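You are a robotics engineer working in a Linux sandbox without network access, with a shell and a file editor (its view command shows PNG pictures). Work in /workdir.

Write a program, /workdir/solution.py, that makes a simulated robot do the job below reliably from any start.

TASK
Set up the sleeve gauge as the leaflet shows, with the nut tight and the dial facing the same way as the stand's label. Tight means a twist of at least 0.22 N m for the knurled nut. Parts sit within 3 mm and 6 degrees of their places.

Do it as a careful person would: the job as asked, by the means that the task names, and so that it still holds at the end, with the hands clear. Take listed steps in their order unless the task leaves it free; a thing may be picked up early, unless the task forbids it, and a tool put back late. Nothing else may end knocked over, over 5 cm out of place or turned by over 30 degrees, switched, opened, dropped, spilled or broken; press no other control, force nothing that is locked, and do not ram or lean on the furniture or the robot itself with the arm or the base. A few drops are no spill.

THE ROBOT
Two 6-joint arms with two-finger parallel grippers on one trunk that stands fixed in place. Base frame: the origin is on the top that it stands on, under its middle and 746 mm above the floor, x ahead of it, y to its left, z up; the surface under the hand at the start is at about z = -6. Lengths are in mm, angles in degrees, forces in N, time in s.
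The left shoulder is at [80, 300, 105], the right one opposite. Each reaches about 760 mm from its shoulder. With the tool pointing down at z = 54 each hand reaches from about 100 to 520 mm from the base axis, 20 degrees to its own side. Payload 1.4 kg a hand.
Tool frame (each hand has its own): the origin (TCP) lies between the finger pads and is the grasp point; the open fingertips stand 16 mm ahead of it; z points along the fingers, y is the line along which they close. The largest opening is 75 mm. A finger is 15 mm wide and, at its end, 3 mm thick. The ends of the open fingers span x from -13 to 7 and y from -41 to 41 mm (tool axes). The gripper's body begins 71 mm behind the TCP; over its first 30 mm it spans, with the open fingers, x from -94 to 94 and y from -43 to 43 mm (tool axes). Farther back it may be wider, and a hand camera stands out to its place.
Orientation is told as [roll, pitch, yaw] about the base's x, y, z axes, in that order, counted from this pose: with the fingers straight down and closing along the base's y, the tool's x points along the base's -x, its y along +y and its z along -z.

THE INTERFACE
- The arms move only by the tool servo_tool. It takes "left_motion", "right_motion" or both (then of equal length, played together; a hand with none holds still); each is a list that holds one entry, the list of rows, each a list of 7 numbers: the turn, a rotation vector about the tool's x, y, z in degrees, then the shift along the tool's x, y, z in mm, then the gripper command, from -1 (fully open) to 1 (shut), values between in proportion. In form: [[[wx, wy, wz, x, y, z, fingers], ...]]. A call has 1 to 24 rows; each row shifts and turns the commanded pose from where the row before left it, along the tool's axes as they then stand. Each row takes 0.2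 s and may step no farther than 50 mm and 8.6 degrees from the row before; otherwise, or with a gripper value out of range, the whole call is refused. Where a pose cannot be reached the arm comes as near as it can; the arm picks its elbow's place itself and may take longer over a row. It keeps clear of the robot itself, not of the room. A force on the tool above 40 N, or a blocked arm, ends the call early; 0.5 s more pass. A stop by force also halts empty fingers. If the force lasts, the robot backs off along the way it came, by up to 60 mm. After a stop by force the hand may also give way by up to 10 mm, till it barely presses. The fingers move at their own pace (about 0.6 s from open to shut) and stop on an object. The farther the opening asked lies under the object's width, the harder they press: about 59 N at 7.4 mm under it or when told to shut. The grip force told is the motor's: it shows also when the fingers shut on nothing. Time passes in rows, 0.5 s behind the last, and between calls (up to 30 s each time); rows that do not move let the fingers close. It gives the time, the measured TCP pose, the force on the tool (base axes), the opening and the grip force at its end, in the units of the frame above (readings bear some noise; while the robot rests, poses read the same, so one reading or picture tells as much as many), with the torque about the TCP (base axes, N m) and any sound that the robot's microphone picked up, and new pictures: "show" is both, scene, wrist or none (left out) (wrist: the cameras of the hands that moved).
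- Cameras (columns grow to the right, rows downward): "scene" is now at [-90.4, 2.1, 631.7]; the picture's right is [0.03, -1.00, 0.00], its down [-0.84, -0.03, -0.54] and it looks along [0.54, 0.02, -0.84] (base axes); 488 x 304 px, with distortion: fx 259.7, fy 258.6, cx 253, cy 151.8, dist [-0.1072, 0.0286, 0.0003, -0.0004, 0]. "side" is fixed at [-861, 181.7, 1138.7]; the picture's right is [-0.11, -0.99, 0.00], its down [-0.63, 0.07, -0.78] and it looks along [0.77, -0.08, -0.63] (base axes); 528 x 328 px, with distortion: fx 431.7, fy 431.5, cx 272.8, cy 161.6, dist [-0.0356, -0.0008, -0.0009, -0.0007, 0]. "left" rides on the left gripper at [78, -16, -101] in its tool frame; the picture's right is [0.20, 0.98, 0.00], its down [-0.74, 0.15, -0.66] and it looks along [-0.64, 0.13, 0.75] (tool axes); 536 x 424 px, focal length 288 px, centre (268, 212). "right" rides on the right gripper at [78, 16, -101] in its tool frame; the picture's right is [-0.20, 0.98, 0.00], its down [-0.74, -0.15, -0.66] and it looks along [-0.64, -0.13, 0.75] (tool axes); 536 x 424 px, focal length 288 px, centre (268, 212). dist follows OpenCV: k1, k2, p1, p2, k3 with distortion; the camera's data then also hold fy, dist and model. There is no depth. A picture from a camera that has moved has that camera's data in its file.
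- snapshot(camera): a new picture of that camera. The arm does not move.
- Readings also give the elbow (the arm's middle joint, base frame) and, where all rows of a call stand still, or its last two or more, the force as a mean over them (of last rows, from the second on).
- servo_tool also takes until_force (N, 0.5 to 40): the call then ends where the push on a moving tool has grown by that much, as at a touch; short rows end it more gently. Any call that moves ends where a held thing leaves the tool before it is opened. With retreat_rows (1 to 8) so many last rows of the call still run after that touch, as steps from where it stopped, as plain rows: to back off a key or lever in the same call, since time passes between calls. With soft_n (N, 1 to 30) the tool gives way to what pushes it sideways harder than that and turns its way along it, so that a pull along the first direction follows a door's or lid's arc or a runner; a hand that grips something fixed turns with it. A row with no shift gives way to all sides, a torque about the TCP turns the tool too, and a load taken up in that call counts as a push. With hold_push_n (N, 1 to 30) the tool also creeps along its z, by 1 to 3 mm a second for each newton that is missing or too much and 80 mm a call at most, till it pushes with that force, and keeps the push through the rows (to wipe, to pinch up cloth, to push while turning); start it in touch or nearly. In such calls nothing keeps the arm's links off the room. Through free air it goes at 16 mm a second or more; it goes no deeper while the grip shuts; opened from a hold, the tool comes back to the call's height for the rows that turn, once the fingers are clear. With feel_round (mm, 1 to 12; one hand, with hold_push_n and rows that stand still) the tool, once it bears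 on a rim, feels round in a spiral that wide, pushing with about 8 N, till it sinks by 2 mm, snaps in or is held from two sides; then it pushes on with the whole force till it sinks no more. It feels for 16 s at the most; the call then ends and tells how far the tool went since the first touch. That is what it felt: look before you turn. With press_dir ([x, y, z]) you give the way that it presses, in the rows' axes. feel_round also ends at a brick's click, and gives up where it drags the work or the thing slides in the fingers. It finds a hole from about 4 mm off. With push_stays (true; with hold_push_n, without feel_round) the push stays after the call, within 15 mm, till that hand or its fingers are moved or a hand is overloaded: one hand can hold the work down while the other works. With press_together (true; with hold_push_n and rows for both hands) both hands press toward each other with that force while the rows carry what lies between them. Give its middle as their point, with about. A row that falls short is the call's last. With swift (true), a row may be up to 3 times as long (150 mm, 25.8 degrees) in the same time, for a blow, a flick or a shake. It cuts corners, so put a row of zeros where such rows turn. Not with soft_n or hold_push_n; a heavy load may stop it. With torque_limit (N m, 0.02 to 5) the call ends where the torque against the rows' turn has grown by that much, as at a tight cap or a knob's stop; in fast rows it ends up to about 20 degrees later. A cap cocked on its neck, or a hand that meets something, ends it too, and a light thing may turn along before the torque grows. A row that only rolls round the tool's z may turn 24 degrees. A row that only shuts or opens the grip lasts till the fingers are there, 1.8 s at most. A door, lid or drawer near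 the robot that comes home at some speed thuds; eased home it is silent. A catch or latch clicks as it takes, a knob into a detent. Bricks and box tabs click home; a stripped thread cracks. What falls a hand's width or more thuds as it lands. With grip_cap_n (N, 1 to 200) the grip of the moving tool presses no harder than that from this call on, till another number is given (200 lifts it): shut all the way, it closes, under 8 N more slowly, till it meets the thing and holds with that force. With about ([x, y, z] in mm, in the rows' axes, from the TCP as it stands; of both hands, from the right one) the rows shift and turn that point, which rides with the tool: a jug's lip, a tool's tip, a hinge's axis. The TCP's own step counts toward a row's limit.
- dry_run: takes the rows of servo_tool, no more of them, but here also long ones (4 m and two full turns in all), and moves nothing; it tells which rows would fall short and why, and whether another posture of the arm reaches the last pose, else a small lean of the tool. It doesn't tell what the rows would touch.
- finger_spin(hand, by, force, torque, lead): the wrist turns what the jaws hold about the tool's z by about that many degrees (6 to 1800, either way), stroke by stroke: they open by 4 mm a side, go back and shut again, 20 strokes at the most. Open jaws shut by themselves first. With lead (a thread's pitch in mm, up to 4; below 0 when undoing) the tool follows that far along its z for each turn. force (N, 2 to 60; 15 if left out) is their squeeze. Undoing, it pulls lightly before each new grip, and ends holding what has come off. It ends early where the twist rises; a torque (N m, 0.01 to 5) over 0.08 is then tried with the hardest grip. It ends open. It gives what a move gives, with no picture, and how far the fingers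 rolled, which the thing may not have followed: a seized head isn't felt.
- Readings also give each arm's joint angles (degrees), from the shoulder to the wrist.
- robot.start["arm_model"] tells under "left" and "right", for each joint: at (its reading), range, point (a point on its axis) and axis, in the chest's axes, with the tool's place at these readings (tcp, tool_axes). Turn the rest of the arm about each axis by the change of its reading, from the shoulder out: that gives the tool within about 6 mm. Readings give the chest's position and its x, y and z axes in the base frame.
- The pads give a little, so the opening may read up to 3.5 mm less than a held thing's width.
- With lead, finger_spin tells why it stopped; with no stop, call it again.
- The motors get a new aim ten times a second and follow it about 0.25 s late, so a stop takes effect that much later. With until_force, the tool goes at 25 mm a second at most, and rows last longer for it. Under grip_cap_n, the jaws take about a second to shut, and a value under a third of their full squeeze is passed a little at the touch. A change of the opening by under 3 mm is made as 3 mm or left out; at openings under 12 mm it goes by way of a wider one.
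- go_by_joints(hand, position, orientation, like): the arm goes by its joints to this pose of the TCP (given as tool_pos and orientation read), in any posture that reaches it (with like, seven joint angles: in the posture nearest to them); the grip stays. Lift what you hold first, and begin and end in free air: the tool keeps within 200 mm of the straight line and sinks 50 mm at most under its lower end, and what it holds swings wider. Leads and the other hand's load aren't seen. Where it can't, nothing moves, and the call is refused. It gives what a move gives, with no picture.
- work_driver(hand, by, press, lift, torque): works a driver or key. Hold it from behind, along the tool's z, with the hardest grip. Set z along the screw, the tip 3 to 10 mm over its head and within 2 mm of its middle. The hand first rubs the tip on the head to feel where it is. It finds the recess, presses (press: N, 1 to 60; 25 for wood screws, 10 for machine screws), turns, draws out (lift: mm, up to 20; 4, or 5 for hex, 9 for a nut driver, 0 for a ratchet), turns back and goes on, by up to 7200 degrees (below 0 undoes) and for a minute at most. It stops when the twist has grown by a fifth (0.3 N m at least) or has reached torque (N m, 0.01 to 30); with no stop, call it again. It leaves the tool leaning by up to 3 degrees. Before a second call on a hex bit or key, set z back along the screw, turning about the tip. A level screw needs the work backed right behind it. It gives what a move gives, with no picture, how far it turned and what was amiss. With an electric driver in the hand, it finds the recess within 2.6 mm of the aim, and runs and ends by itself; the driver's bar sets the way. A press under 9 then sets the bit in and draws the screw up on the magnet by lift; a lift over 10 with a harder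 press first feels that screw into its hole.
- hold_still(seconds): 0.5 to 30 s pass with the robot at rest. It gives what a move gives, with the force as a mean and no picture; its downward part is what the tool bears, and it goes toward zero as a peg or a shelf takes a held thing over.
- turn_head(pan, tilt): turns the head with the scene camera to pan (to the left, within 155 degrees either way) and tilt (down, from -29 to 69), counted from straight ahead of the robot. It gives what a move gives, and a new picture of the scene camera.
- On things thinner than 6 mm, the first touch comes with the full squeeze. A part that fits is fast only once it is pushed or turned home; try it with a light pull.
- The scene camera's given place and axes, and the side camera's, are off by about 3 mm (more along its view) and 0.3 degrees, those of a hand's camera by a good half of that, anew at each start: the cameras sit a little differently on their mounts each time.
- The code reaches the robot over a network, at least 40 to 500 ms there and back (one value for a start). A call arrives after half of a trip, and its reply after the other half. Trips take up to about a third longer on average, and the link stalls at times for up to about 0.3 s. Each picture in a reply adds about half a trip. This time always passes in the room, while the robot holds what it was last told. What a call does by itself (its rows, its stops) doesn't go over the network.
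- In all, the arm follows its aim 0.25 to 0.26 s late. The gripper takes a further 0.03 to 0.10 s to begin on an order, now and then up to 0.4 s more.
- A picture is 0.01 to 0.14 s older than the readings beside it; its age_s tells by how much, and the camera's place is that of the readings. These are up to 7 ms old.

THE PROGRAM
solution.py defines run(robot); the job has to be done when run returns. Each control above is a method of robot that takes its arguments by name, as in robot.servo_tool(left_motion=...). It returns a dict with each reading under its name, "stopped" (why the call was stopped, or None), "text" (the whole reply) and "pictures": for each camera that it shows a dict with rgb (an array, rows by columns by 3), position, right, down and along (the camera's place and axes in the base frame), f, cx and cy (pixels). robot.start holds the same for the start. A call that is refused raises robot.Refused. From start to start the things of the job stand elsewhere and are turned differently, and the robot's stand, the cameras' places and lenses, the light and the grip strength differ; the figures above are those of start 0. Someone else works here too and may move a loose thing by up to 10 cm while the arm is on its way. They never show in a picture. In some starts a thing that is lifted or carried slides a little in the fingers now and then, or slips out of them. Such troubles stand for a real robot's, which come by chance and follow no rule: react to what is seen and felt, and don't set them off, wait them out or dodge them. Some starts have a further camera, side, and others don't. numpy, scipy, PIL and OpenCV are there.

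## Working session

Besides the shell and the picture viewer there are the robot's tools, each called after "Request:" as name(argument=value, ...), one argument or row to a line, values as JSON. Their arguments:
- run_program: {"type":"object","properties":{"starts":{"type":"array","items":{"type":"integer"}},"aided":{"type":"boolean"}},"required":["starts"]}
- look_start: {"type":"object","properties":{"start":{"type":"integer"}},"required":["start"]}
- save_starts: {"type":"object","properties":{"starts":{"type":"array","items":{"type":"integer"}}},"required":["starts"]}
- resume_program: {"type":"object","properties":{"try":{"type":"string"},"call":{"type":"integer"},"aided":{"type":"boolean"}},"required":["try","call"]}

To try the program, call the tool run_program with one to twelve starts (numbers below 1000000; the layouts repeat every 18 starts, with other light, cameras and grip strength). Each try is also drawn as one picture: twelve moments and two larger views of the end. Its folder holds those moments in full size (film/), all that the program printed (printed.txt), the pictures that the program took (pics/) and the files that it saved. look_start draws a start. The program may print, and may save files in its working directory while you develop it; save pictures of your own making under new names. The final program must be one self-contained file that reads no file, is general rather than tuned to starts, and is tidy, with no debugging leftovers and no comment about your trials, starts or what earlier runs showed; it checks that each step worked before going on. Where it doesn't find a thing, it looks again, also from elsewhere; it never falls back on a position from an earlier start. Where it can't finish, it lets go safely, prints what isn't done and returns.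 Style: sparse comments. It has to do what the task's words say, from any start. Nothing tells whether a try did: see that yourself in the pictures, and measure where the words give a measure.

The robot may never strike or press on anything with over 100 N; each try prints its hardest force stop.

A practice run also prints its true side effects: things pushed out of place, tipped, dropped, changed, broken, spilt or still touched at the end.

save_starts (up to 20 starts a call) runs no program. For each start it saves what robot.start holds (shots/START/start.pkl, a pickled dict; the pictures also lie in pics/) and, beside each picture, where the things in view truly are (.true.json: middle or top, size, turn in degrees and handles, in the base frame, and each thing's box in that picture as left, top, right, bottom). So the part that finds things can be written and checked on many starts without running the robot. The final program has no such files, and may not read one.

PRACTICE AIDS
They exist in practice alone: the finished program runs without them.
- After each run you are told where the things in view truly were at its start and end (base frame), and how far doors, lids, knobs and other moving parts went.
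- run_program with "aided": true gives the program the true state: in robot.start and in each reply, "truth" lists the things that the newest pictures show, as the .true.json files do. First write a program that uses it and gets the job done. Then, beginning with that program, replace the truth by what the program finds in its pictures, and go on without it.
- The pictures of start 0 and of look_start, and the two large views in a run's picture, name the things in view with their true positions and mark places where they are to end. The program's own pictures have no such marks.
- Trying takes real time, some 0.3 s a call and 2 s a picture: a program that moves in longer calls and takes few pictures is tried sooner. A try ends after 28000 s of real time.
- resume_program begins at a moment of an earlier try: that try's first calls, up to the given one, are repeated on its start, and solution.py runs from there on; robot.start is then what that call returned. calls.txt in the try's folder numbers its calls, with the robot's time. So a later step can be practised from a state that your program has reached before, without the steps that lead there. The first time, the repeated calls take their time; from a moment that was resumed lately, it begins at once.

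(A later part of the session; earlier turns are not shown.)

```bash
cd /workdir && python dev/final.py && python dev/un.py; python -c "import solution"; cp solution.py dev/final_048.py; cat src/a_geom.py src/e_rig.py src/f_arm.py | grep -v "^ *\(note\|fine\)(" ; grep -n "#" solution.py | grep -v -- "-----"
```

```text
1981 lines; longest 120
unused def run 1974
"""Sets up the sleeve gauge: vee block, sleeve, spacer, arm, washer, nut, dial.

Parts are found and measured by fitting edge models to the hand cameras' pictures, and the same
sightings calibrate the arms. World frame: the base's, with z = 0 on the table. Units: mm, degrees.
"""
import contextlib
import functools
import itertools
import operator
import re

import cv2
import numpy as np
from scipy import ndimage
from scipy.linalg import block_diag
from scipy.spatial import ConvexHull
from scipy.spatial.transform import Rotation

X, Y, Z = np.eye(3)
DOWN = np.diag([-1.0, 1.0, -1.0])
norm, first = np.linalg.norm, operator.itemgetter(0)


class Setback(Exception):
    """A step went wrong and may be tried again."""


class OutOfReach(Setback):
    """No hand can get at a part."""


# ---------------------------------------------------------------- geometry

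def unit(v):
    v = np.asarray(v, float)
    return v / (norm(v, axis=-1, keepdims=True) + 1e-12)


def turn(degrees):
    return cv2.Rodrigues(np.radians(np.asarray(degrees, float)))[0]


def turn_of(R):
    return np.degrees(cv2.Rodrigues(np.ascontiguousarray(R[:3, :3]))[0].ravel())


def pose(R=np.eye(3), p=(0, 0, 0)):
    T = np.zeros(np.broadcast_shapes(np.shape(R)[:-2], np.shape(p)[:-1]) + (4, 4))
    T[..., :3, :3], T[..., :3, 3], T[..., 3, 3] = R, p, 1
    return T


def shift(x, y, z):
    return pose(p=(x, y, z))


def up(height):
    return pose(p=np.multiply.outer(height, Z))


def spin(axis, degrees):
    a, K = np.radians(degrees)[..., None, None], np.cross(np.eye(3), axis)
    return pose(np.eye(3) + np.sin(a) * K + (1 - np.cos(a)) * (K @ K))


def flat(p, yaw):
    return pose(p=p) @ spin(Z, yaw)


def inv(T):
    return np.linalg.inv(T)


def apply(T, points):
    return np.asarray(points, float) @ T[..., :3, :3].swapaxes(-1, -2) + (
        T[:3, 3] if T.ndim == 2 else T[..., None, :3, 3])


def heading(v):
    return np.degrees(np.arctan2(v[..., 1], v[..., 0]))


def angle(a, b):
    return np.degrees(np.arccos(np.clip((unit(a) * unit(b)).sum(-1), -1, 1)))


def nudge(T, d):
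    """T turned about its own origin by d[:3] and shifted by d[3:], both in outer axes."""
    return pose(turn(d[:3]) @ T[:3, :3], T[:3, 3] + d[3:])


def gap(A, B):
    """The nudge that takes A to B."""
    return np.r_[turn_of(B[:3, :3] @ A[:3, :3].T), B[:3, 3] - A[:3, 3]]


def filled(corners, step):
    """The corners of a path with points between them."""
    return np.vstack([np.linspace(a, b, int(abs(a - b).max() / step) + 2) for a, b in zip(corners, corners[1:])])


def every(degrees):
    return np.arange(0, 360, degrees)


# -------------------------------------------------------------- kinematics

LINKS = np.array([[0, 0, 0], [20, 0, 0], [0, 0, 264], [245, 0, 60], [0, 0, -74], [0, 0, 0]], float)
AXES = np.array([Z, Y, Y, Y, X, Z])
FLANGE = pose(DOWN, (-44, 0, -166.3))
ZERO = np.array([0, 0, 90, 90, 90, 0.0])
REAL_JOINTS = [0, 1, 3, 4, 5, 6]


def chain(base, q):
    """Frames of the six joints and of the tool."""
    frames = [base]
    for link, axis, value in zip(LINKS, AXES, np.moveaxis(np.asarray(q, float), -1, 0)):
        T = spin(axis, value)
        T[..., :3, 3] = link
        frames.append(frames[-1] @ T)
    return frames[1:] + [frames[-1] @ FLANGE]


def joints_for(base, T):
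    """Joint angles, elbow up, for tool poses; NaN where they are too far."""
    W = inv(base) @ T @ inv(FLANGE)
    w = W[..., :3, 3]
    q1 = heading(w)
    R = spin(Z, -q1) @ W
    pitch = np.arctan2(R[..., 0, 2], R[..., 2, 2])
    q5 = -np.arcsin(np.clip(R[..., 1, 2], -1, 1))
    q6 = np.arctan2(R[..., 1, 0], R[..., 1, 1])
    upper, fore, wrist = norm(LINKS[2:5], axis=1)
    x = np.hypot(w[..., 0], w[..., 1]) - LINKS[1, 0] + wrist * np.sin(pitch)
    z = w[..., 2] + wrist * np.cos(pitch)
    c = (x * x + z * z - upper ** 2 - fore ** 2) / (2 * upper * fore)
    bend = np.arccos(np.where(abs(c) < 1, c, np.nan))
    q2 = np.arctan2(x, z) - np.arctan2(fore * np.sin(bend), upper + fore * c)
    q3 = bend - np.arctan2(LINKS[3, 0], LINKS[3, 2])
    return np.stack([q1, *np.degrees([q2, q3, pitch - q2 - q3, q5, q6])], -1)


# ------------------------------------------------------------- calibration

class Linkage:
    """One arm's kinematics with the errors that its readings do not show."""

    OFFSET, SHIFT, SAG, PLAY = slice(0, 6), slice(6, 9), slice(9, 15), 15
    LEAN, HEIGHT, MOUNT = slice(16, 18), 18, slice(19, 25)
    SPREAD = np.r_[1, 1, 1, 3, 2, 3, [30] * 3, 0.01, 0.1, 0.15, 0.3, 0.3, 0.1, 0.1, 0.3, 0.5, 7, [0.25] * 3, [2] * 3]
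    WORKING = np.array([0, 25, -10, -15, 0, 0.0])

    def __init__(self, hand, start):
        model = start['arm_model'][hand]
        self.hand, self.out = hand, 1 if hand == 'left' else -1
        self.base = pose(p=np.r_[model['point'][0][:2], 0] + start['chest position'])
        self.pedestal = pose(p=self.base[:3, 3] * [1, 1, 0])
        self.sign = np.array([-self.out, 1, 1, 1, self.out, self.out])
        self.limits = np.sort((np.array(model['range'])[REAL_JOINTS].T - ZERO) * self.sign, 0)
        self.mount = inv(self.reported(start)) @ camera_pose(start['pictures'][hand])
        self.expected, self.spread = np.zeros(len(self.SPREAD)), self.SPREAD.copy()
        self.expected[[self.SAG.start + 4, self.PLAY, self.HEIGHT]] = 0.5, -0.1, 4
        self.error = self.expected.copy()

    def reported(self, reply):
        roll, pitch, yaw = reply[f'{self.hand}_orientation']
        return pose(turn(Z * yaw) @ turn(Y * pitch) @ turn(X * roll) @ DOWN, reply[f'{self.hand}_tool_pos'])

    @property
    def footing(self):
        return nudge(self.base, np.r_[self.error[self.LEAN], 0, 0, 0, self.error[self.HEIGHT]])

    @property
    def camera(self):
        return nudge(self.mount, self.error[self.MOUNT])

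    @property
    def prior(self):
        """Precision of the expected errors; offsets and shift nearly cancel at the fingertips."""
        frames = chain(self.base, self.WORKING)
        tip = self.influence(frames, 0, 0, frames[-1][:3, 3])[3:]
        tip[:, self.SHIFT.stop:] = 0
        return np.diag(self.spread ** -2.0) + tip.T @ tip / 16

    def check_mount(self, picture):
        """Finds how the camera sits from the outline of the open fingers."""
        view = View(picture)
        view.T = self.mount
        fit = Fit([view], FINGERS, np.eye(4), [0.1, 0.1, 0.1, 2, 2, 2], reach=14)
        if fit.score > 0.5:
            self.error[self.MOUNT] = self.expected[self.MOUNT] = gap(self.mount, inv(fit.T) @ self.mount)
            self.spread[self.MOUNT] = 0.15, 0.15, 0.15, 0.4, 0.3, 0.5

    def levers(self, q, point=(-44, 0, -90)):
        """The lever of a weight on the hand about each joint, in decimetres."""
        *joints, tool = chain(self.base, q)
        hand = (tool @ [*point, 1])[..., :3]
        return np.stack([np.cross(hand - F[..., :3, 3], F[..., :3, :3] @ axis)[..., 2]
                         for F, axis in zip(joints, AXES)], -1) / 100

    def slack(self, q, side):
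        play = np.eye(6)[0] * side * self.error[self.PLAY]
        return self.error[self.OFFSET] + self.error[self.SAG] * self.levers(q) + play

    def share(self, frames):
        """How much of the shift holds: it fades where it would bend the elbow by over ten degrees."""
        upper, fore = ((frames[k + 1] - frames[k])[..., :3, 3] for k in (1, 2))
        bend = np.degrees(abs((upper + fore) @ self.error[self.SHIFT]) / norm(np.cross(upper, fore), axis=-1))
        return 10 / np.fmax(bend, 10)[..., None]

    def frames(self, q, side=0):
        frames = chain(self.footing, q + self.slack(q, side))
        return pose(p=self.share(frames) * self.error[self.SHIFT]) @ frames

    def joints(self, tool, side=0):
        share = 0
        for _ in range(7):
            q = joints_for(self.footing, pose(p=-share * self.error[self.SHIFT]) @ tool)
            share, before = np.where(np.isnan(q[..., :1]), share / 2, self.share(chain(self.base, q))), share
            if np.allclose(share, before, atol=0.003):
                break
        return q - self.slack(q - self.error[self.OFFSET], side)

    def reach(self, tool):
        """The posture for a pose, and the room that the joints have there, as read and truly."""
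        q = self.joints(tool)
        return q, np.minimum(self.room(q), self.room(joints_for(self.footing, tool)) + 2)

    def room(self, q):
        """Degrees left to the nearest joint limit."""
        return np.nan_to_num(np.minimum(q - self.limits[0], self.limits[1] - q).min(-1), nan=-99)

    def influence(self, frames, levers, side, point):
        """How each error nudges a pose at this point that rides with the camera."""
        def about(axes, origins):
            return np.c_[axes, np.radians(np.cross(axes, point - origins))].T
        tool = frames[-1]
        joints = about([F[:3, :3] @ axis for F, axis in zip(frames, AXES)], np.array(frames)[:6, :3, 3])
        slide, share = np.eye(6)[:, 3:], self.share(frames)
        lost = np.outer(self.error[self.SHIFT], (frames[3] - frames[1])[:3, 3])
        kept = np.eye(3) if share == 1 else share * (np.eye(3) - lost / lost.trace())
        return np.c_[joints, slide @ kept, joints * levers, joints[:, 0] * side,
                     about([X, Y], self.base[:3, 3]), slide[:, 2],
                     about(tool[:3, :3].T, (tool @ self.mount)[:3, 3]), slide @ tool[:3, :3]]


class Landmark:
    """Something that rests at a known height and tilt; its place and heading are estimated."""

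    def __init__(self, T):
        self.T = T


class Calibration:
    """Estimates the arms' errors and the landmarks' places from all sightings so far."""

    FREE = np.eye(6)[:, 2:5]
    NOISE = np.diag([0.2, 0.2, 0.12, 0.35, 0.35, 0.35]) ** 2

    def __init__(self, arms):
        self.arms, self.sightings = arms, []

    def add(self, view, landmark, fit):
        self.sightings.append((view.arm, view.q, view.side, view.arm.levers(view.q), landmark,
                               inv(view.T) @ fit.T, inv(fit.doubt(view) + self.NOISE)))

    def solve(self, rounds=2):
        marks = list(dict.fromkeys(s[4] for s in self.sightings))
        n = len(Linkage.SPREAD)
        slots = {arm: n * i + np.arange(n) for i, arm in enumerate(self.arms)}
        slots.update({mark: 2 * n + 3 * i + np.arange(3) for i, mark in enumerate(marks)})
        for _ in range(rounds):
            H = block_diag(*[arm.prior for arm in self.arms], *[np.diag([0.01, 1e-4, 1e-4])] * len(marks))
            pull = np.zeros(len(H))
            pull[:2 * n] = np.concatenate([arm.prior @ (arm.expected - arm.error) for arm in self.arms])
            heights = [Linkage.HEIGHT, n + Linkage.HEIGHT]
            H[np.ix_(heights, heights)] += [[1e4, -1e4], [-1e4, 1e4]]
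            for arm, q, side, levers, mark, local, weight in self.sightings:
                frames = arm.frames(q, side)
                seen = frames[-1] @ arm.camera @ local
                miss = gap(seen, mark.T)
                J = np.c_[arm.influence(frames, levers, side, seen[:3, 3]), -self.FREE]
                JW = J.T @ weight / (1 + miss @ weight @ miss / 12) ** 0.7
                slot = np.r_[slots[arm], slots[mark]]
                H[np.ix_(slot, slot)] += JW @ J
                pull[slot] += JW @ miss
            step = np.linalg.solve(H, pull)
            for arm in self.arms:
                arm.error += step[slots[arm]]
            for mark in marks:
                mark.T = nudge(mark.T, self.FREE @ step[slots[mark]])


# ------------------------------------------------------------------ motion

class Arm(Linkage):
    """Drives one arm; `aim` is the commanded posture, `q` the one that is read."""

    DRAG = np.array([0.3, 0.8, 0.5, 0.55, 0.48, 0.38])
    GIVE = np.array([0.7, 0.7, 0.7, 5.4, 5.4, 5.4])  # degrees for each kg and dm

    def __init__(self, robot, hand):
        super().__init__(hand, robot.start)
        self.robot, self.reply = robot, robot.start
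        self.q = self.aim = joints_for(self.base, self.reported(robot.start))
        self.side, self.opening, self.drift = 0.0, 75.0, np.zeros(6)
        self.berth = PARK * [self.out, 1, 1, 1, 1, 1]
        self.load, self.hold, self.girth, self.barred = None, None, 0.0, np.zeros((0, 6))

    @property
    def tool(self):
        return self.frames(self.q, self.side)[-1]

    @property
    def width(self):
        return self.reply[f'{self.hand}_gripper_width']

    @property
    def parked(self):
        return np.allclose(self.aim, self.berth, atol=[3, 3, 3, 12, 5, 5])

    @property
    def twist(self):
        return self.reply[f'{self.hand}_moment'][2]

    @property
    def trim(self):
        """How far the aim has to lie from the posture when no friction holds the joints."""
        return self.drift - (self.load.mass * self.GIVE * self.levers(self.q, PAD) if self.load else 0)

    def balls(self, q, opening, links=(2, 3)):
        frames = self.frames(q)
        groups = [(frames[-1], hand_balls(opening, self.out))] + [(frames[k], np.array(LINK_BALLS[k])) for k in links]
        return np.concatenate([apply(F, b[:, :3]) for F, b in groups], -2), np.concatenate([b[:, 3] for _, b in groups])

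    def read(self, reply, aims=()):
        """Takes in a reply, and follows which side of its gear play the first joint is on."""
        motor, self.reply, self.q = self.q[0], reply, joints_for(self.base, self.reported(reply))
        for aim, drag in [(a[0], self.DRAG[0] + 0.15) for a in aims] + [(self.q[0], 0)]:
            moved = np.clip(motor, aim - drag, aim + drag) - motor
            motor += moved
            self.side = np.clip(self.side + moved / max(0.03, -self.error[self.PLAY]), -1, 1)

    def motion(self, aims):
        poses = chain(self.base, np.vstack([self.aim, *aims]))[-1]
        rows = [np.r_[turn_of(D), D[:3, 3], 1 - self.opening / 37.5].tolist() for D in inv(poses[:-1]) @ poses[1:]]
        return {f'{self.hand}_motion': [rows]}

    def send(self, aims, **options):
        self.read(self.robot.servo_tool(**self.motion(aims), **options), aims)
        self.aim, load = np.array(aims[-1]), self.load
        if load and self.width < self.girth - 6:
            load.T, load.level, self.load = self.tool @ self.hold, False, None
        if self.reply['stopped']:
            self.aim = self.q
            raise Setback(f"the {self.hand} arm {self.reply['stopped']}")
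        if 'short by' in self.reply['text']:
            self.aim = self.q
            self.bar(aims[-1])
            raise Setback(f'the {self.hand} arm fell short')
        if self.load is not load:
            raise Setback(f'the {load.name} has slipped out of the fingers')

    def permits(self, postures):
        """Asks the robot whether it would go this way, and remembers where it would not."""
        path = filled(np.vstack([self.aim, *postures]), 1)
        path = path[np.linspace(0, len(path) - 1, 25).astype(int)]
        try:
            short = re.search(r'\(row (\d+)', self.robot.dry_run(**self.motion(path[1:]))['text'])
        except self.robot.Refused:
            return True
        if short:
            self.bar(path[int(short[1])])
        return not short

    def bar(self, q):
        self.barred = np.vstack([self.barred, q])

    def risk(self, q, since=0):
        """Up to 1 near a barred posture."""
        return np.exp(-(((q[:, None] - self.barred[since:]) / [10, 10, 12, 12, 12, 25]) ** 2).sum(2)).max(1, initial=0)

    def follow(self, postures, pace=1.0):
        """Runs through the postures, easing in and out."""
        path = filled(np.vstack([self.aim, *postures]), 1)
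        poses = chain(self.base, path)[-1]
        steps = np.diff(poses, axis=0)
        turns = np.degrees(norm(steps[:, :3, :3], axis=(1, 2))) / np.sqrt(2)
        rows = np.r_[0, np.cumsum(np.max([norm(steps[:, :3, 3], axis=1) / 30, turns / 5.4,
                                          abs(np.diff(path, axis=0)).max(1) / 6], 0))] / pace
        calls = int(rows[-1] / 23) + 1
        t = np.linspace(0, 1, int(rows[-1] / calls) + 2)[1:]
        for call in range(calls):
            at = (call + t * t * (3 - 2 * t)) * rows[-1] / calls
            self.send(np.array([np.interp(at, rows, joint) for joint in path.T]).T)

    def posture(self, tool):
        q = self.joints(tool, self.side)
        if self.room(q).min() < -3:
            raise Setback(f'the {self.hand} arm cannot reach there')
        return q

    def glide(self, tool, pace=0.4):
        """A straight move, with the aim leading each joint by its friction."""
        start = self.tool
        way = gap(start, tool)
        self.trail([nudge(start, way * t) for t in np.linspace(0, 1, int(norm(way) / 4) + 2)[1:]], pace)

    def trail(self, tools, pace):
        path, trim = self.posture(np.array(tools)), self.trim
        lead, aims = np.clip(self.aim - self.q - trim, -self.DRAG, self.DRAG), []
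        for before, q in zip([self.q, *path], path):
            lead = np.clip(lead + 5 * (q - before), -self.DRAG, self.DRAG)
            aims.append(np.clip(q + trim + lead, *self.limits))
        self.follow(aims, pace)

    def correct(self, tool, point=PAD, firmness=0.7):
        """One step toward a pose. It moves as few joints as will do, since each one stops a little off."""
        frames = self.frames(self.q, self.side)
        at = apply(frames[-1], point)
        weight = np.array([0.8, 0.8, 0.8, 1, 1, 0.6])
        J = self.influence(frames, 0, 0, at)[:, :6] * weight[:, None]
        miss = np.r_[gap(frames[-1], tool)[:3], apply(tool, point) - at] * weight
        used = np.array(list(itertools.product((0, 1), repeat=6)))[1:]
        steps = np.linalg.pinv(J * used[:, None]) @ miss * used
        scatter = (norm(J, axis=0) * [0.09, 0.1, 0.14, 0.1, 0.08, 0.08]) ** 2
        step = steps[np.argmin(((steps @ J.T - miss) ** 2).sum(1) + used @ scatter + 0.02 * (steps ** 2).sum(1))]
        way = np.sign(step)
        step[0] -= self.error[self.PLAY] * (way[0] - self.side) * abs(way[0])
        before, trim = self.q, self.trim
        lead = self.aim - before - trim
        lead = np.where(way, way * np.clip(way * lead, 0.9 * self.DRAG, self.DRAG + firmness),
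                        np.clip(lead, -0.8 * self.DRAG, 0.8 * self.DRAG))
        self.follow([np.clip(before + step + trim + lead, *self.limits)], 0.15)
        moved = np.sign(self.q - before) * (abs(self.q - before) > 0.25)
        surplus = abs(moved) * np.clip(self.aim - self.q - trim - moved * self.DRAG, -0.8, 0.8)
        self.drift = np.clip(self.drift + 0.3 * surplus, -1.2, 1.2)

    def settle(self, tool, point=PAD, tolerance=1.0, tries=12):
        """Corrects till the pose is near enough, and grows less choosy as it goes."""
        for k in range(tries):
            miss = max(norm(apply(tool, point) - apply(self.tool, point)), norm(gap(self.tool, tool)[:3]) / 1.2)
            if miss < tolerance * max(1, (k + 1) / 5):
                return
            self.correct(tool, point)

    def grip(self, opening):
        if min(opening, 75) != self.opening or abs(self.width - self.opening) > 3:
            self.opening = min(opening, 75)
            self.send([self.aim] * 3)

    def relax(self):
        rest = self.q + self.drift / 2
        self.follow([np.clip(self.aim, rest - self.DRAG / 2, rest + self.DRAG / 2)], 0.4)

    def regain(self):
        """Sets the robot's own aim to a known pose; a stop of either arm changes it."""
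        position, orientation, like = (list(map(float, self.reply[f'{self.hand}_{key}']))
                                       for key in ('tool_pos', 'orientation', 'joint angles'))
        with contextlib.suppress(self.robot.Refused):
            reply = self.robot.go_by_joints(hand=self.hand, position=position, orientation=orientation, like=like)
            self.aim, self.drift = self.q, np.zeros(6)
            self.read(reply)

    def picture(self):
        self.send([self.aim], show='wrist')
        return self.reply['pictures'][self.hand]
151:    par = 1.0  # how well the edges show, against those of a plain part
376:        self.haunts, self.letdowns = [], []  # where it has been, and where a hand went for it in vain
391:    # In an off-centre grasp one finger wedges a round part off whatever it has rolled against.
799:    GIVE = np.array([0.7, 0.7, 0.7, 5.4, 5.4, 5.4])  # degrees for each kg and dm
972:GUARD = 16  # the robot keeps about this far from itself
1107:WALL = box(0, 336, 1600, 400, 0, 600)  # behind the leaflet
1473:        # A pose that shows few edges, being hidden or seen end on, is too easy to match.
1688:        # Closing fingers square the part up and centre it between them.
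1805:PITCH, TIGHT = 1.75, 0.4  # the twist that is read includes some friction of the joints
```

Request:
run_program(
  starts=[414,415,416,417,418],
)

```text
start 414: the program ran to its end; ended at 1239 s after 854 calls; force stops 0; side effects: none; picture: runs/048_start414/film.png
truly, at the start (base frame, mm): vee block middle [450.0, 109.0, 13.0], turned 19.0 degrees; test sleeve middle [322.0, 353.0, 26.0], turned -45.0 degrees; brass spacer middle [315.0, 273.0, 25.0], turned -175.0 degrees; gauge arm middle [178.0, -161.0, 4.0], turned 176.0 degrees; thick washer middle [454.0, -256.0, 23.0], turned -74.0 degrees; dial gauge middle [592.0, -152.0, 7.0], turned 57.0 degrees; knurled nut middle [201.0, 28.0, 7.0], turned -16.0 degrees; sleeve rest middle [322.0, 353.0, 9.0], turned -45.0 degrees; dial holder middle [443.0, -218.0, 13.0], turned -74.0 degrees; leaflet middle [633.0, 154.0, 130.0], turned -75.0 degrees
truly, at the end (base frame, mm): vee block middle [294.0, 110.0, 35.0], turned 100.0 degrees; test sleeve middle [294.0, 110.0, 52.0], turned -80.0 degrees; brass spacer middle [307.0, 36.0, 47.0], turned 133.0 degrees; gauge arm middle [305.0, 49.0, 81.0], turned -80.0 degrees; thick washer middle [308.0, 37.0, 89.0], turned 71.0 degrees; dial gauge middle [295.0, 111.0, 110.0], turned -79.0 degrees; knurled nut middle [307.0, 37.0, 101.0], turned 55.0 degrees; sleeve rest middle [322.0, 353.0, 9.0], turned -45.0 degrees; dial holder middle [443.0, -218.0, 13.0], turned -75.0 degrees
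The gauge is set up.

start 415: the program ran to its end; ended at 1347 s after 831 calls; force stops 0; side effects: none; picture: runs/048_start415/film.png
truly, at the start (base frame, mm): vee block middle [151.0, -7.0, 13.0], turned 123.0 degrees; brass spacer middle [280.0, 213.0, 26.0], turned -66.0 degrees; gauge arm middle [144.0, -155.0, 4.0], turned 109.0 degrees; thick washer middle [355.0, -251.0, 23.0], turned -95.0 degrees; dial gauge middle [426.0, 20.0, 7.0], turned 89.0 degrees; knurled nut middle [432.0, 141.0, 7.0], turned 36.0 degrees; dial holder middle [358.0, -211.0, 13.0], turned -95.0 degrees; leaflet middle [622.0, 92.0, 131.0], turned -89.0 degrees
truly, at the end (base frame, mm): vee block middle [248.0, 115.0, 35.0], turned 99.0 degrees; test sleeve middle [249.0, 115.0, 53.0], turned -81.0 degrees; brass spacer middle [260.0, 41.0, 48.0], turned -138.0 degrees; gauge arm middle [258.0, 53.0, 81.0], turned -81.0 degrees; thick washer middle [260.0, 41.0, 90.0], turned -73.0 degrees; dial gauge middle [249.0, 114.0, 110.0], turned -81.0 degrees; knurled nut middle [260.0, 40.0, 102.0], turned 54.0 degrees; sleeve rest middle [260.0, 383.0, 9.0], turned -95.0 degrees; dial holder middle [358.0, -211.0, 13.0], turned -95.0 degrees
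The gauge is set up.

start 416: the program ran to its end; ended at 1616 s after 929 calls; force stops 0; side effects: none; picture: runs/048_start416/film.png
truly, at the start (base frame, mm): vee block middle [275.0, 216.0, 11.0], turned 164.0 degrees; test sleeve middle [373.0, 306.0, 25.0], turned -113.0 degrees; brass spacer middle [188.0, 154.0, 24.0], turned 86.0 degrees; gauge arm middle [259.0, -311.0, 2.0], turned -35.0 degrees; thick washer middle [446.0, -147.0, 21.0], turned -55.0 degrees; dial gauge middle [109.0, 84.0, 5.0], turned 123.0 degrees; knurled nut middle [392.0, 120.0, 5.0], turned 49.0 degrees; sleeve rest middle [373.0, 306.0, 7.0], turned -113.0 degrees; dial holder middle [423.0, -114.0, 11.0], turned -55.0 degrees; leaflet middle [642.0, 121.0, 129.0], turned -73.0 degrees
truly, at the end (base frame, mm): vee block middle [271.0, 79.0, 33.0], turned 103.0 degrees; test sleeve middle [271.0, 79.0, 51.0], turned -77.0 degrees; brass spacer middle [289.0, 7.0, 46.0], turned 48.0 degrees; gauge arm middle [286.0, 19.0, 79.0], turned -76.0 degrees; thick washer middle [289.0, 7.0, 88.0], turned -51.0 degrees; dial gauge middle [271.0, 79.0, 108.0], turned -76.0 degrees; knurled nut middle [289.0, 7.0, 100.0], turned -79.0 degrees; sleeve rest middle [373.0, 306.0, 7.0], turned -113.0 degrees; dial holder middle [423.0, -114.0, 11.0], turned -55.0 degrees
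Setback: the left arm stopped in row 7 (left hand): the held thing left the tool; the commanded pose is now the measured one
The gauge is set up.

start 417: the program ran to its end; ended at 1331 s after 809 calls; force stops 0; side effects: none; picture: runs/048_start417/film.png
truly, at the start (base frame, mm): vee block middle [533.0, 299.0, 14.0], turned -2.0 degrees; test sleeve middle [346.0, 218.0, 27.0], turned -136.0 degrees; brass spacer middle [467.0, -49.0, 26.0], turned 49.0 degrees; gauge arm middle [229.0, -332.0, 5.0], turned 17.0 degrees; thick washer middle [375.0, -241.0, 24.0], turned -108.0 degrees; dial gauge middle [427.0, 69.0, 8.0], turned -148.0 degrees; knurled nut middle [179.0, 127.0, 8.0], turned -15.0 degrees; sleeve rest middle [346.0, 218.0, 10.0], turned -136.0 degrees; dial holder middle [387.0, -203.0, 14.0], turned -108.0 degrees; leaflet middle [619.0, -142.0, 131.0], turned -109.0 degrees
truly, at the end (base frame, mm): vee block middle [303.0, 40.0, 36.0], turned -102.0 degrees; test sleeve middle [304.0, 40.0, 53.0], turned -102.0 degrees; brass spacer middle [287.0, -33.0, 48.0], turned 61.0 degrees; gauge arm middle [289.0, -20.0, 82.0], turned -102.0 degrees; thick washer middle [288.0, -32.0, 90.0], turned -78.0 degrees; dial gauge middle [303.0, 41.0, 111.0], turned -103.0 degrees; knurled nut middle [287.0, -33.0, 102.0], turned 3.0 degrees; sleeve rest middle [346.0, 218.0, 10.0], turned -136.0 degrees; dial holder middle [387.0, -203.0, 14.0], turned -108.0 degrees
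Setback: the right arm stopped in row 7 (right hand): the held thing left the tool; the commanded pose is now the measured one
The gauge is set up.

start 418: the program ran to its end; ended at 1178 s after 785 calls; force stops 0; side effects: none; picture: runs/048_start418/film.png
truly, at the start (base frame, mm): vee block middle [307.0, 212.0, 15.0], turned 96.0 degrees; test sleeve middle [205.0, 177.0, 29.0], turned -86.0 degrees; brass spacer middle [354.0, 22.0, 27.0], turned -65.0 degrees; gauge arm middle [111.0, -89.0, 6.0], turned -91.0 degrees; thick washer middle [459.0, -284.0, 25.0], turned -90.0 degrees; dial gauge middle [272.0, -189.0, 9.0], turned 62.0 degrees; knurled nut middle [315.0, -313.0, 9.0], turned -142.0 degrees; dial holder middle [459.0, -244.0, 15.0], turned -90.0 degrees; sleeve rest middle [205.0, 177.0, 11.0], turned -86.0 degrees; leaflet middle [543.0, 157.0, 132.0], turned -61.0 degrees
truly, at the end (base frame, mm): vee block middle [231.0, 24.0, 37.0], turned 103.0 degrees; test sleeve middle [232.0, 24.0, 54.0], turned 103.0 degrees; brass spacer middle [248.0, -49.0, 49.0], turned -73.0 degrees; gauge arm middle [245.0, -37.0, 83.0], turned -78.0 degrees; thick washer middle [248.0, -50.0, 92.0], turned -52.0 degrees; dial gauge middle [232.0, 24.0, 112.0], turned -77.0 degrees; knurled nut middle [248.0, -49.0, 104.0], turned -60.0 degrees; sleeve rest middle [205.0, 177.0, 11.0], turned -86.0 degrees; dial holder middle [459.0, -244.0, 15.0], turned -90.0 degrees; leaflet middle [543.0, 157.0, 132.0], turned -61.0 degrees
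The gauge is set up.
```

View /workdir/runs/048_start417/film.png

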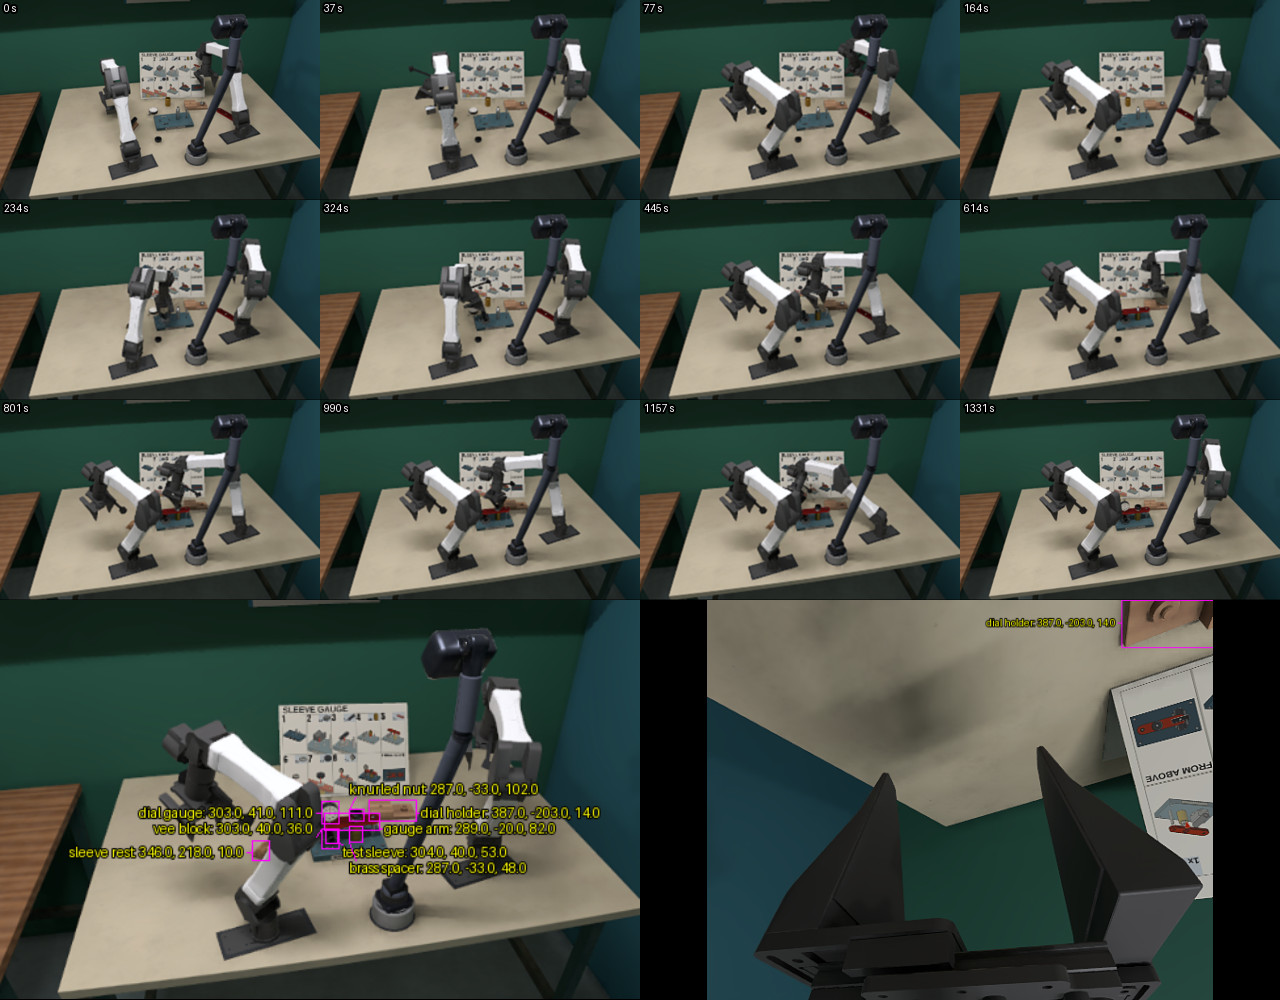

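Request:
run_program(
  starts=[419,420,421,422,423],
)

```text
start 419: the program ran to its end; ended at 1234 s after 814 calls; force stops 0; side effects: none; picture: runs/049_start419/film.png
truly, at the start (base frame, mm): vee block middle [509.0, 55.0, 9.0], turned -145.0 degrees; test sleeve middle [286.0, 381.0, 22.0], turned -119.0 degrees; brass spacer middle [444.0, -33.0, 21.0], turned 93.0 degrees; gauge arm middle [286.0, -200.0, 0.0], turned -20.0 degrees; thick washer middle [506.0, -244.0, 19.0], turned -91.0 degrees; dial gauge middle [407.0, 186.0, 3.0], turned 155.0 degrees; knurled nut middle [386.0, -105.0, 3.0], turned 131.0 degrees; sleeve rest middle [286.0, 381.0, 5.0], turned -119.0 degrees; dial holder middle [506.0, -204.0, 9.0], turned -91.0 degrees; leaflet middle [671.0, -18.0, 126.0], turned -85.0 degrees
truly, at the end (base frame, mm): vee block middle [321.0, 97.0, 31.0], turned -87.0 degrees; test sleeve middle [321.0, 97.0, 48.0], turned -87.0 degrees; brass spacer middle [325.0, 22.0, 43.0], turned 88.0 degrees; gauge arm middle [324.0, 35.0, 77.0], turned -87.0 degrees; thick washer middle [324.0, 22.0, 85.0], turned -77.0 degrees; dial gauge middle [322.0, 97.0, 106.0], turned -88.0 degrees; knurled nut middle [325.0, 22.0, 97.0], turned 170.0 degrees; sleeve rest middle [286.0, 381.0, 5.0], turned -119.0 degrees; dial holder middle [506.0, -204.0, 9.0], turned -91.0 degrees
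The gauge is set up.

start 420: the program ran to its end; ended at 1256 s after 786 calls; force stops 0; side effects: none; picture: runs/049_start420/film.png
truly, at the start (base frame, mm): vee block middle [263.0, 185.0, 15.0], turned 1.0 degrees; test sleeve middle [421.0, 267.0, 28.0], turned -113.0 degrees; brass spacer middle [395.0, 139.0, 27.0], turned 1.0 degrees; gauge arm middle [447.0, -100.0, 6.0], turned -58.0 degrees; thick washer middle [354.0, -257.0, 25.0], turned -81.0 degrees; dial gauge middle [114.0, 69.0, 9.0], turned 27.0 degrees; knurled nut middle [161.0, -20.0, 9.0], turned 86.0 degrees; sleeve rest middle [421.0, 267.0, 11.0], turned -113.0 degrees; dial holder middle [347.0, -217.0, 15.0], turned -81.0 degrees; leaflet middle [646.0, -9.0, 132.0], turned -69.0 degrees
truly, at the end (base frame, mm): vee block middle [278.0, 62.0, 37.0], turned 101.0 degrees; test sleeve middle [279.0, 62.0, 54.0], turned -79.0 degrees; brass spacer middle [293.0, -11.0, 49.0], turned -25.0 degrees; gauge arm middle [291.0, 1.0, 83.0], turned -79.0 degrees; thick washer middle [294.0, -12.0, 91.0], turned -69.0 degrees; dial gauge middle [279.0, 62.0, 112.0], turned -78.0 degrees; knurled nut middle [293.0, -11.0, 103.0], turned 150.0 degrees; dial holder middle [347.0, -217.0, 15.0], turned -81.0 degrees; sleeve rest middle [421.0, 267.0, 11.0], turned -113.0 degrees
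The gauge is set up.

start 421: the program ran to its end; ended at 1605 s after 899 calls; force stops 0; side effects: none; picture: runs/049_start421/film.png
truly, at the start (base frame, mm): vee block middle [493.0, 218.0, 8.0], turned 98.0 degrees; test sleeve middle [409.0, 381.0, 21.0], turned -67.0 degrees; brass spacer middle [479.0, -89.0, 20.0], turned -10.0 degrees; gauge arm middle [212.0, -171.0, -1.0], turned 63.0 degrees; thick washer middle [289.0, -247.0, 18.0], turned -115.0 degrees; dial gauge middle [77.0, -138.0, 2.0], turned -81.0 degrees; knurled nut middle [407.0, -155.0, 2.0], turned 62.0 degrees; sleeve rest middle [409.0, 381.0, 4.0], turned -67.0 degrees; dial holder middle [306.0, -210.0, 8.0], turned -115.0 degrees; leaflet middle [661.0, -61.0, 125.0], turned -108.0 degrees
truly, at the end (base frame, mm): vee block middle [331.0, 121.0, 30.0], turned 75.0 degrees; test sleeve middle [331.0, 121.0, 47.0], turned -105.0 degrees; brass spacer middle [312.0, 49.0, 42.0], turned 5.0 degrees; gauge arm middle [315.0, 61.0, 76.0], turned -105.0 degrees; thick washer middle [312.0, 49.0, 84.0], turned -87.0 degrees; dial gauge middle [332.0, 121.0, 105.0], turned -106.0 degrees; knurled nut middle [312.0, 49.0, 96.0], turned 121.0 degrees; dial holder middle [305.0, -210.0, 8.0], turned -115.0 degrees; sleeve rest middle [409.0, 381.0, 4.0], turned -67.0 degrees
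Setback: the left arm stopped in row 7 (left hand): the held thing left the tool; the commanded pose is now the measured one
The gauge is set up.

start 422: the program ran to its end; ended at 1415 s after 869 calls; force stops 0; side effects: none; picture: runs/049_start422/film.png
truly, at the start (base frame, mm): vee block middle [123.0, 172.0, 11.0], turned 137.0 degrees; test sleeve middle [197.0, 337.0, 25.0], turned -112.0 degrees; brass spacer middle [322.0, 205.0, 23.0], turned 82.0 degrees; gauge arm middle [188.0, -125.0, 2.0], turned -62.0 degrees; thick washer middle [475.0, -200.0, 21.0], turned -60.0 degrees; dial gauge middle [289.0, -193.0, 5.0], turned -123.0 degrees; knurled nut middle [167.0, 6.0, 5.0], turned 68.0 degrees; dial holder middle [455.0, -166.0, 11.0], turned -60.0 degrees; sleeve rest middle [197.0, 337.0, 7.0], turned -112.0 degrees; leaflet middle [600.0, 135.0, 128.0], turned -68.0 degrees
truly, at the end (base frame, mm): vee block middle [287.0, 101.0, 33.0], turned 103.0 degrees; test sleeve middle [287.0, 101.0, 50.0], turned -77.0 degrees; brass spacer middle [304.0, 28.0, 45.0], turned 79.0 degrees; gauge arm middle [301.0, 40.0, 79.0], turned -77.0 degrees; thick washer middle [304.0, 28.0, 88.0], turned 22.0 degrees; dial gauge middle [287.0, 101.0, 108.0], turned -77.0 degrees; knurled nut middle [304.0, 28.0, 100.0], turned 122.0 degrees; sleeve rest middle [197.0, 335.0, 7.0], turned -113.0 degrees; dial holder middle [455.0, -166.0, 11.0], turned -60.0 degrees
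The gauge is set up.

start 423: the program ran to its end; ended at 1600 s after 857 calls; force stops 0; side effects: none; picture: runs/049_start423/film.png
truly, at the start (base frame, mm): vee block middle [468.0, 293.0, 5.0], turned -178.0 degrees; test sleeve middle [310.0, 213.0, 19.0], turned -85.0 degrees; brass spacer middle [215.0, 87.0, 18.0], turned 109.0 degrees; gauge arm middle [250.0, -194.0, -4.0], turned -101.0 degrees; thick washer middle [402.0, -336.0, 15.0], turned -88.0 degrees; dial gauge middle [504.0, -88.0, -1.0], turned 94.0 degrees; knurled nut middle [475.0, 46.0, -1.0], turned 112.0 degrees; dial holder middle [400.0, -296.0, 5.0], turned -88.0 degrees; sleeve rest middle [310.0, 213.0, 1.0], turned -85.0 degrees; leaflet middle [704.0, 26.0, 123.0], turned -76.0 degrees
truly, at the end (base frame, mm): vee block middle [325.0, 36.0, 27.0], turned -78.0 degrees; test sleeve middle [326.0, 36.0, 45.0], turned -78.0 degrees; brass spacer middle [340.0, -38.0, 40.0], turned 91.0 degrees; gauge arm middle [338.0, -25.0, 73.0], turned -79.0 degrees; thick washer middle [341.0, -38.0, 82.0], turned 108.0 degrees; dial gauge middle [326.0, 36.0, 102.0], turned -78.0 degrees; knurled nut middle [341.0, -38.0, 94.0], turned 125.0 degrees; sleeve rest middle [310.0, 213.0, 1.0], turned -85.0 degrees; dial holder middle [400.0, -296.0, 5.0], turned -88.0 degrees
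The gauge is set up.
```

Request:
run_program(
  starts=[424,425,426,427],
)

```text
start 424: the program ran to its end; ended at 1338 s after 815 calls; force stops 0; side effects: none; picture: runs/050_start424/film.png
truly, at the start (base frame, mm): vee block middle [443.0, 160.0, 12.0], turned 61.0 degrees; test sleeve middle [219.0, 170.0, 26.0], turned -79.0 degrees; brass spacer middle [439.0, 16.0, 25.0], turned -148.0 degrees; gauge arm middle [126.0, 24.0, 3.0], turned -64.0 degrees; thick washer middle [525.0, -270.0, 22.0], turned -83.0 degrees; dial gauge middle [359.0, -189.0, 6.0], turned -60.0 degrees; knurled nut middle [334.0, 137.0, 6.0], turned 21.0 degrees; dial holder middle [520.0, -230.0, 12.0], turned -83.0 degrees; sleeve rest middle [219.0, 170.0, 8.0], turned -79.0 degrees; leaflet middle [668.0, 18.0, 130.0], turned -80.0 degrees
truly, at the end (base frame, mm): vee block middle [302.0, 48.0, 34.0], turned 95.0 degrees; test sleeve middle [302.0, 48.0, 52.0], turned -85.0 degrees; brass spacer middle [309.0, -26.0, 47.0], turned -126.0 degrees; gauge arm middle [308.0, -13.0, 80.0], turned -85.0 degrees; thick washer middle [309.0, -26.0, 89.0], turned -19.0 degrees; dial gauge middle [303.0, 49.0, 109.0], turned -84.0 degrees; knurled nut middle [309.0, -26.0, 101.0], turned -11.0 degrees; sleeve rest middle [219.0, 170.0, 8.0], turned -79.0 degrees; dial holder middle [520.0, -230.0, 12.0], turned -83.0 degrees
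The gauge is set up.

start 425: the program ran to its end; ended at 1255 s after 755 calls; force stops 0; side effects: none; picture: runs/050_start425/film.png
truly, at the start (base frame, mm): vee block middle [84.0, -124.0, 10.0], turned -142.0 degrees; test sleeve middle [198.0, -96.0, 24.0], turned -134.0 degrees; brass spacer middle [366.0, -164.0, 23.0], turned 31.0 degrees; gauge arm middle [114.0, -481.0, 1.0], turned -170.0 degrees; thick washer middle [231.0, -603.0, 20.0], turned -105.0 degrees; dial gauge middle [389.0, -279.0, 4.0], turned -8.0 degrees; knurled nut middle [344.0, -387.0, 4.0], turned -178.0 degrees; leaflet middle [568.0, -318.0, 128.0], turned -104.0 degrees; sleeve rest middle [198.0, -96.0, 6.0], turned -134.0 degrees; dial holder middle [241.0, -564.0, 10.0], turned -105.0 degrees
truly, at the end (base frame, mm): vee block middle [250.0, -225.0, 32.0], turned 76.0 degrees; test sleeve middle [250.0, -225.0, 50.0], turned 76.0 degrees; brass spacer middle [233.0, -297.0, 45.0], turned 55.0 degrees; gauge arm middle [236.0, -285.0, 78.0], turned -104.0 degrees; dial gauge middle [250.0, -224.0, 108.0], turned -105.0 degrees; knurled nut middle [233.0, -297.0, 99.0], turned -147.0 degrees; dial holder middle [241.0, -564.0, 10.0], turned -105.0 degrees; sleeve rest middle [198.0, -96.0, 6.0], turned -135.0 degrees; leaflet middle [568.0, -318.0, 128.0], turned -104.0 degrees
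The gauge is set up.

start 426: the program ran to its end; ended at 1399 s after 907 calls; force stops 0; side effects: none; picture: runs/050_start426/film.png
truly, at the start (base frame, mm): vee block middle [165.0, 158.0, 6.0], turned -2.0 degrees; test sleeve middle [417.0, 145.0, 20.0], turned -102.0 degrees; brass spacer middle [252.0, 103.0, 18.0], turned -52.0 degrees; gauge arm middle [223.0, -249.0, -3.0], turned 16.0 degrees; thick washer middle [488.0, -339.0, 16.0], turned -65.0 degrees; dial gauge middle [614.0, -352.0, 0.0], turned -99.0 degrees; knurled nut middle [521.0, -156.0, 0.0], turned -161.0 degrees; dial holder middle [471.0, -303.0, 6.0], turned -65.0 degrees; sleeve rest middle [417.0, 145.0, 2.0], turned -102.0 degrees; leaflet middle [718.0, -45.0, 123.0], turned -85.0 degrees
truly, at the end (base frame, mm): vee block middle [335.0, 7.0, 28.0], turned -80.0 degrees; test sleeve middle [337.0, 7.0, 45.0], turned -80.0 degrees; brass spacer middle [348.0, -67.0, 40.0], turned -107.0 degrees; gauge arm middle [346.0, -55.0, 74.0], turned -81.0 degrees; thick washer middle [348.0, -67.0, 83.0], turned -12.0 degrees; dial gauge middle [335.0, 7.0, 103.0], turned -80.0 degrees; knurled nut middle [348.0, -67.0, 95.0], turned -97.0 degrees; dial holder middle [471.0, -303.0, 6.0], turned -65.0 degrees; sleeve rest middle [417.0, 144.0, 2.0], turned -102.0 degrees
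Setback: the left arm stopped in row 6 (left hand): the held thing left the tool; the commanded pose is now the measured one
Setback: the right arm stopped in row 8 (right hand): the held thing left the tool; the commanded pose is now the measured one
The gauge is set up.

start 427: the program ran to its end; ended at 1990 s after 1129 calls; force stops 0; side effects: none; picture: runs/050_start427/film.png
truly, at the start (base frame, mm): vee block middle [290.0, 181.0, 10.0], turned -156.0 degrees; test sleeve middle [246.0, 312.0, 23.0], turned -109.0 degrees; brass spacer middle [371.0, 36.0, 22.0], turned 19.0 degrees; gauge arm middle [34.0, -144.0, 1.0], turned -149.0 degrees; thick washer middle [402.0, -257.0, 20.0], turned -52.0 degrees; dial gauge middle [181.0, -50.0, 17.0], turned 64.0 degrees; knurled nut middle [421.0, -19.0, 4.0], turned -22.0 degrees; dial holder middle [377.0, -225.0, 10.0], turned -52.0 degrees; sleeve rest middle [246.0, 312.0, 6.0], turned -109.0 degrees; leaflet middle [610.0, 7.0, 127.0], turned -97.0 degrees
truly, at the end (base frame, mm): vee block middle [261.0, 39.0, 32.0], turned -82.0 degrees; test sleeve middle [261.0, 39.0, 49.0], turned -82.0 degrees; brass spacer middle [273.0, -35.0, 44.0], turned -9.0 degrees; gauge arm middle [271.0, -22.0, 78.0], turned -82.0 degrees; thick washer middle [272.0, -35.0, 87.0], turned 14.0 degrees; dial gauge middle [262.0, 40.0, 107.0], turned -82.0 degrees; knurled nut middle [272.0, -35.0, 99.0], turned 28.0 degrees; sleeve rest middle [246.0, 312.0, 6.0], turned -109.0 degrees; dial holder middle [377.0, -225.0, 10.0], turned -52.0 degrees
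Setback: the dial is not in sight
The gauge is set up.
```

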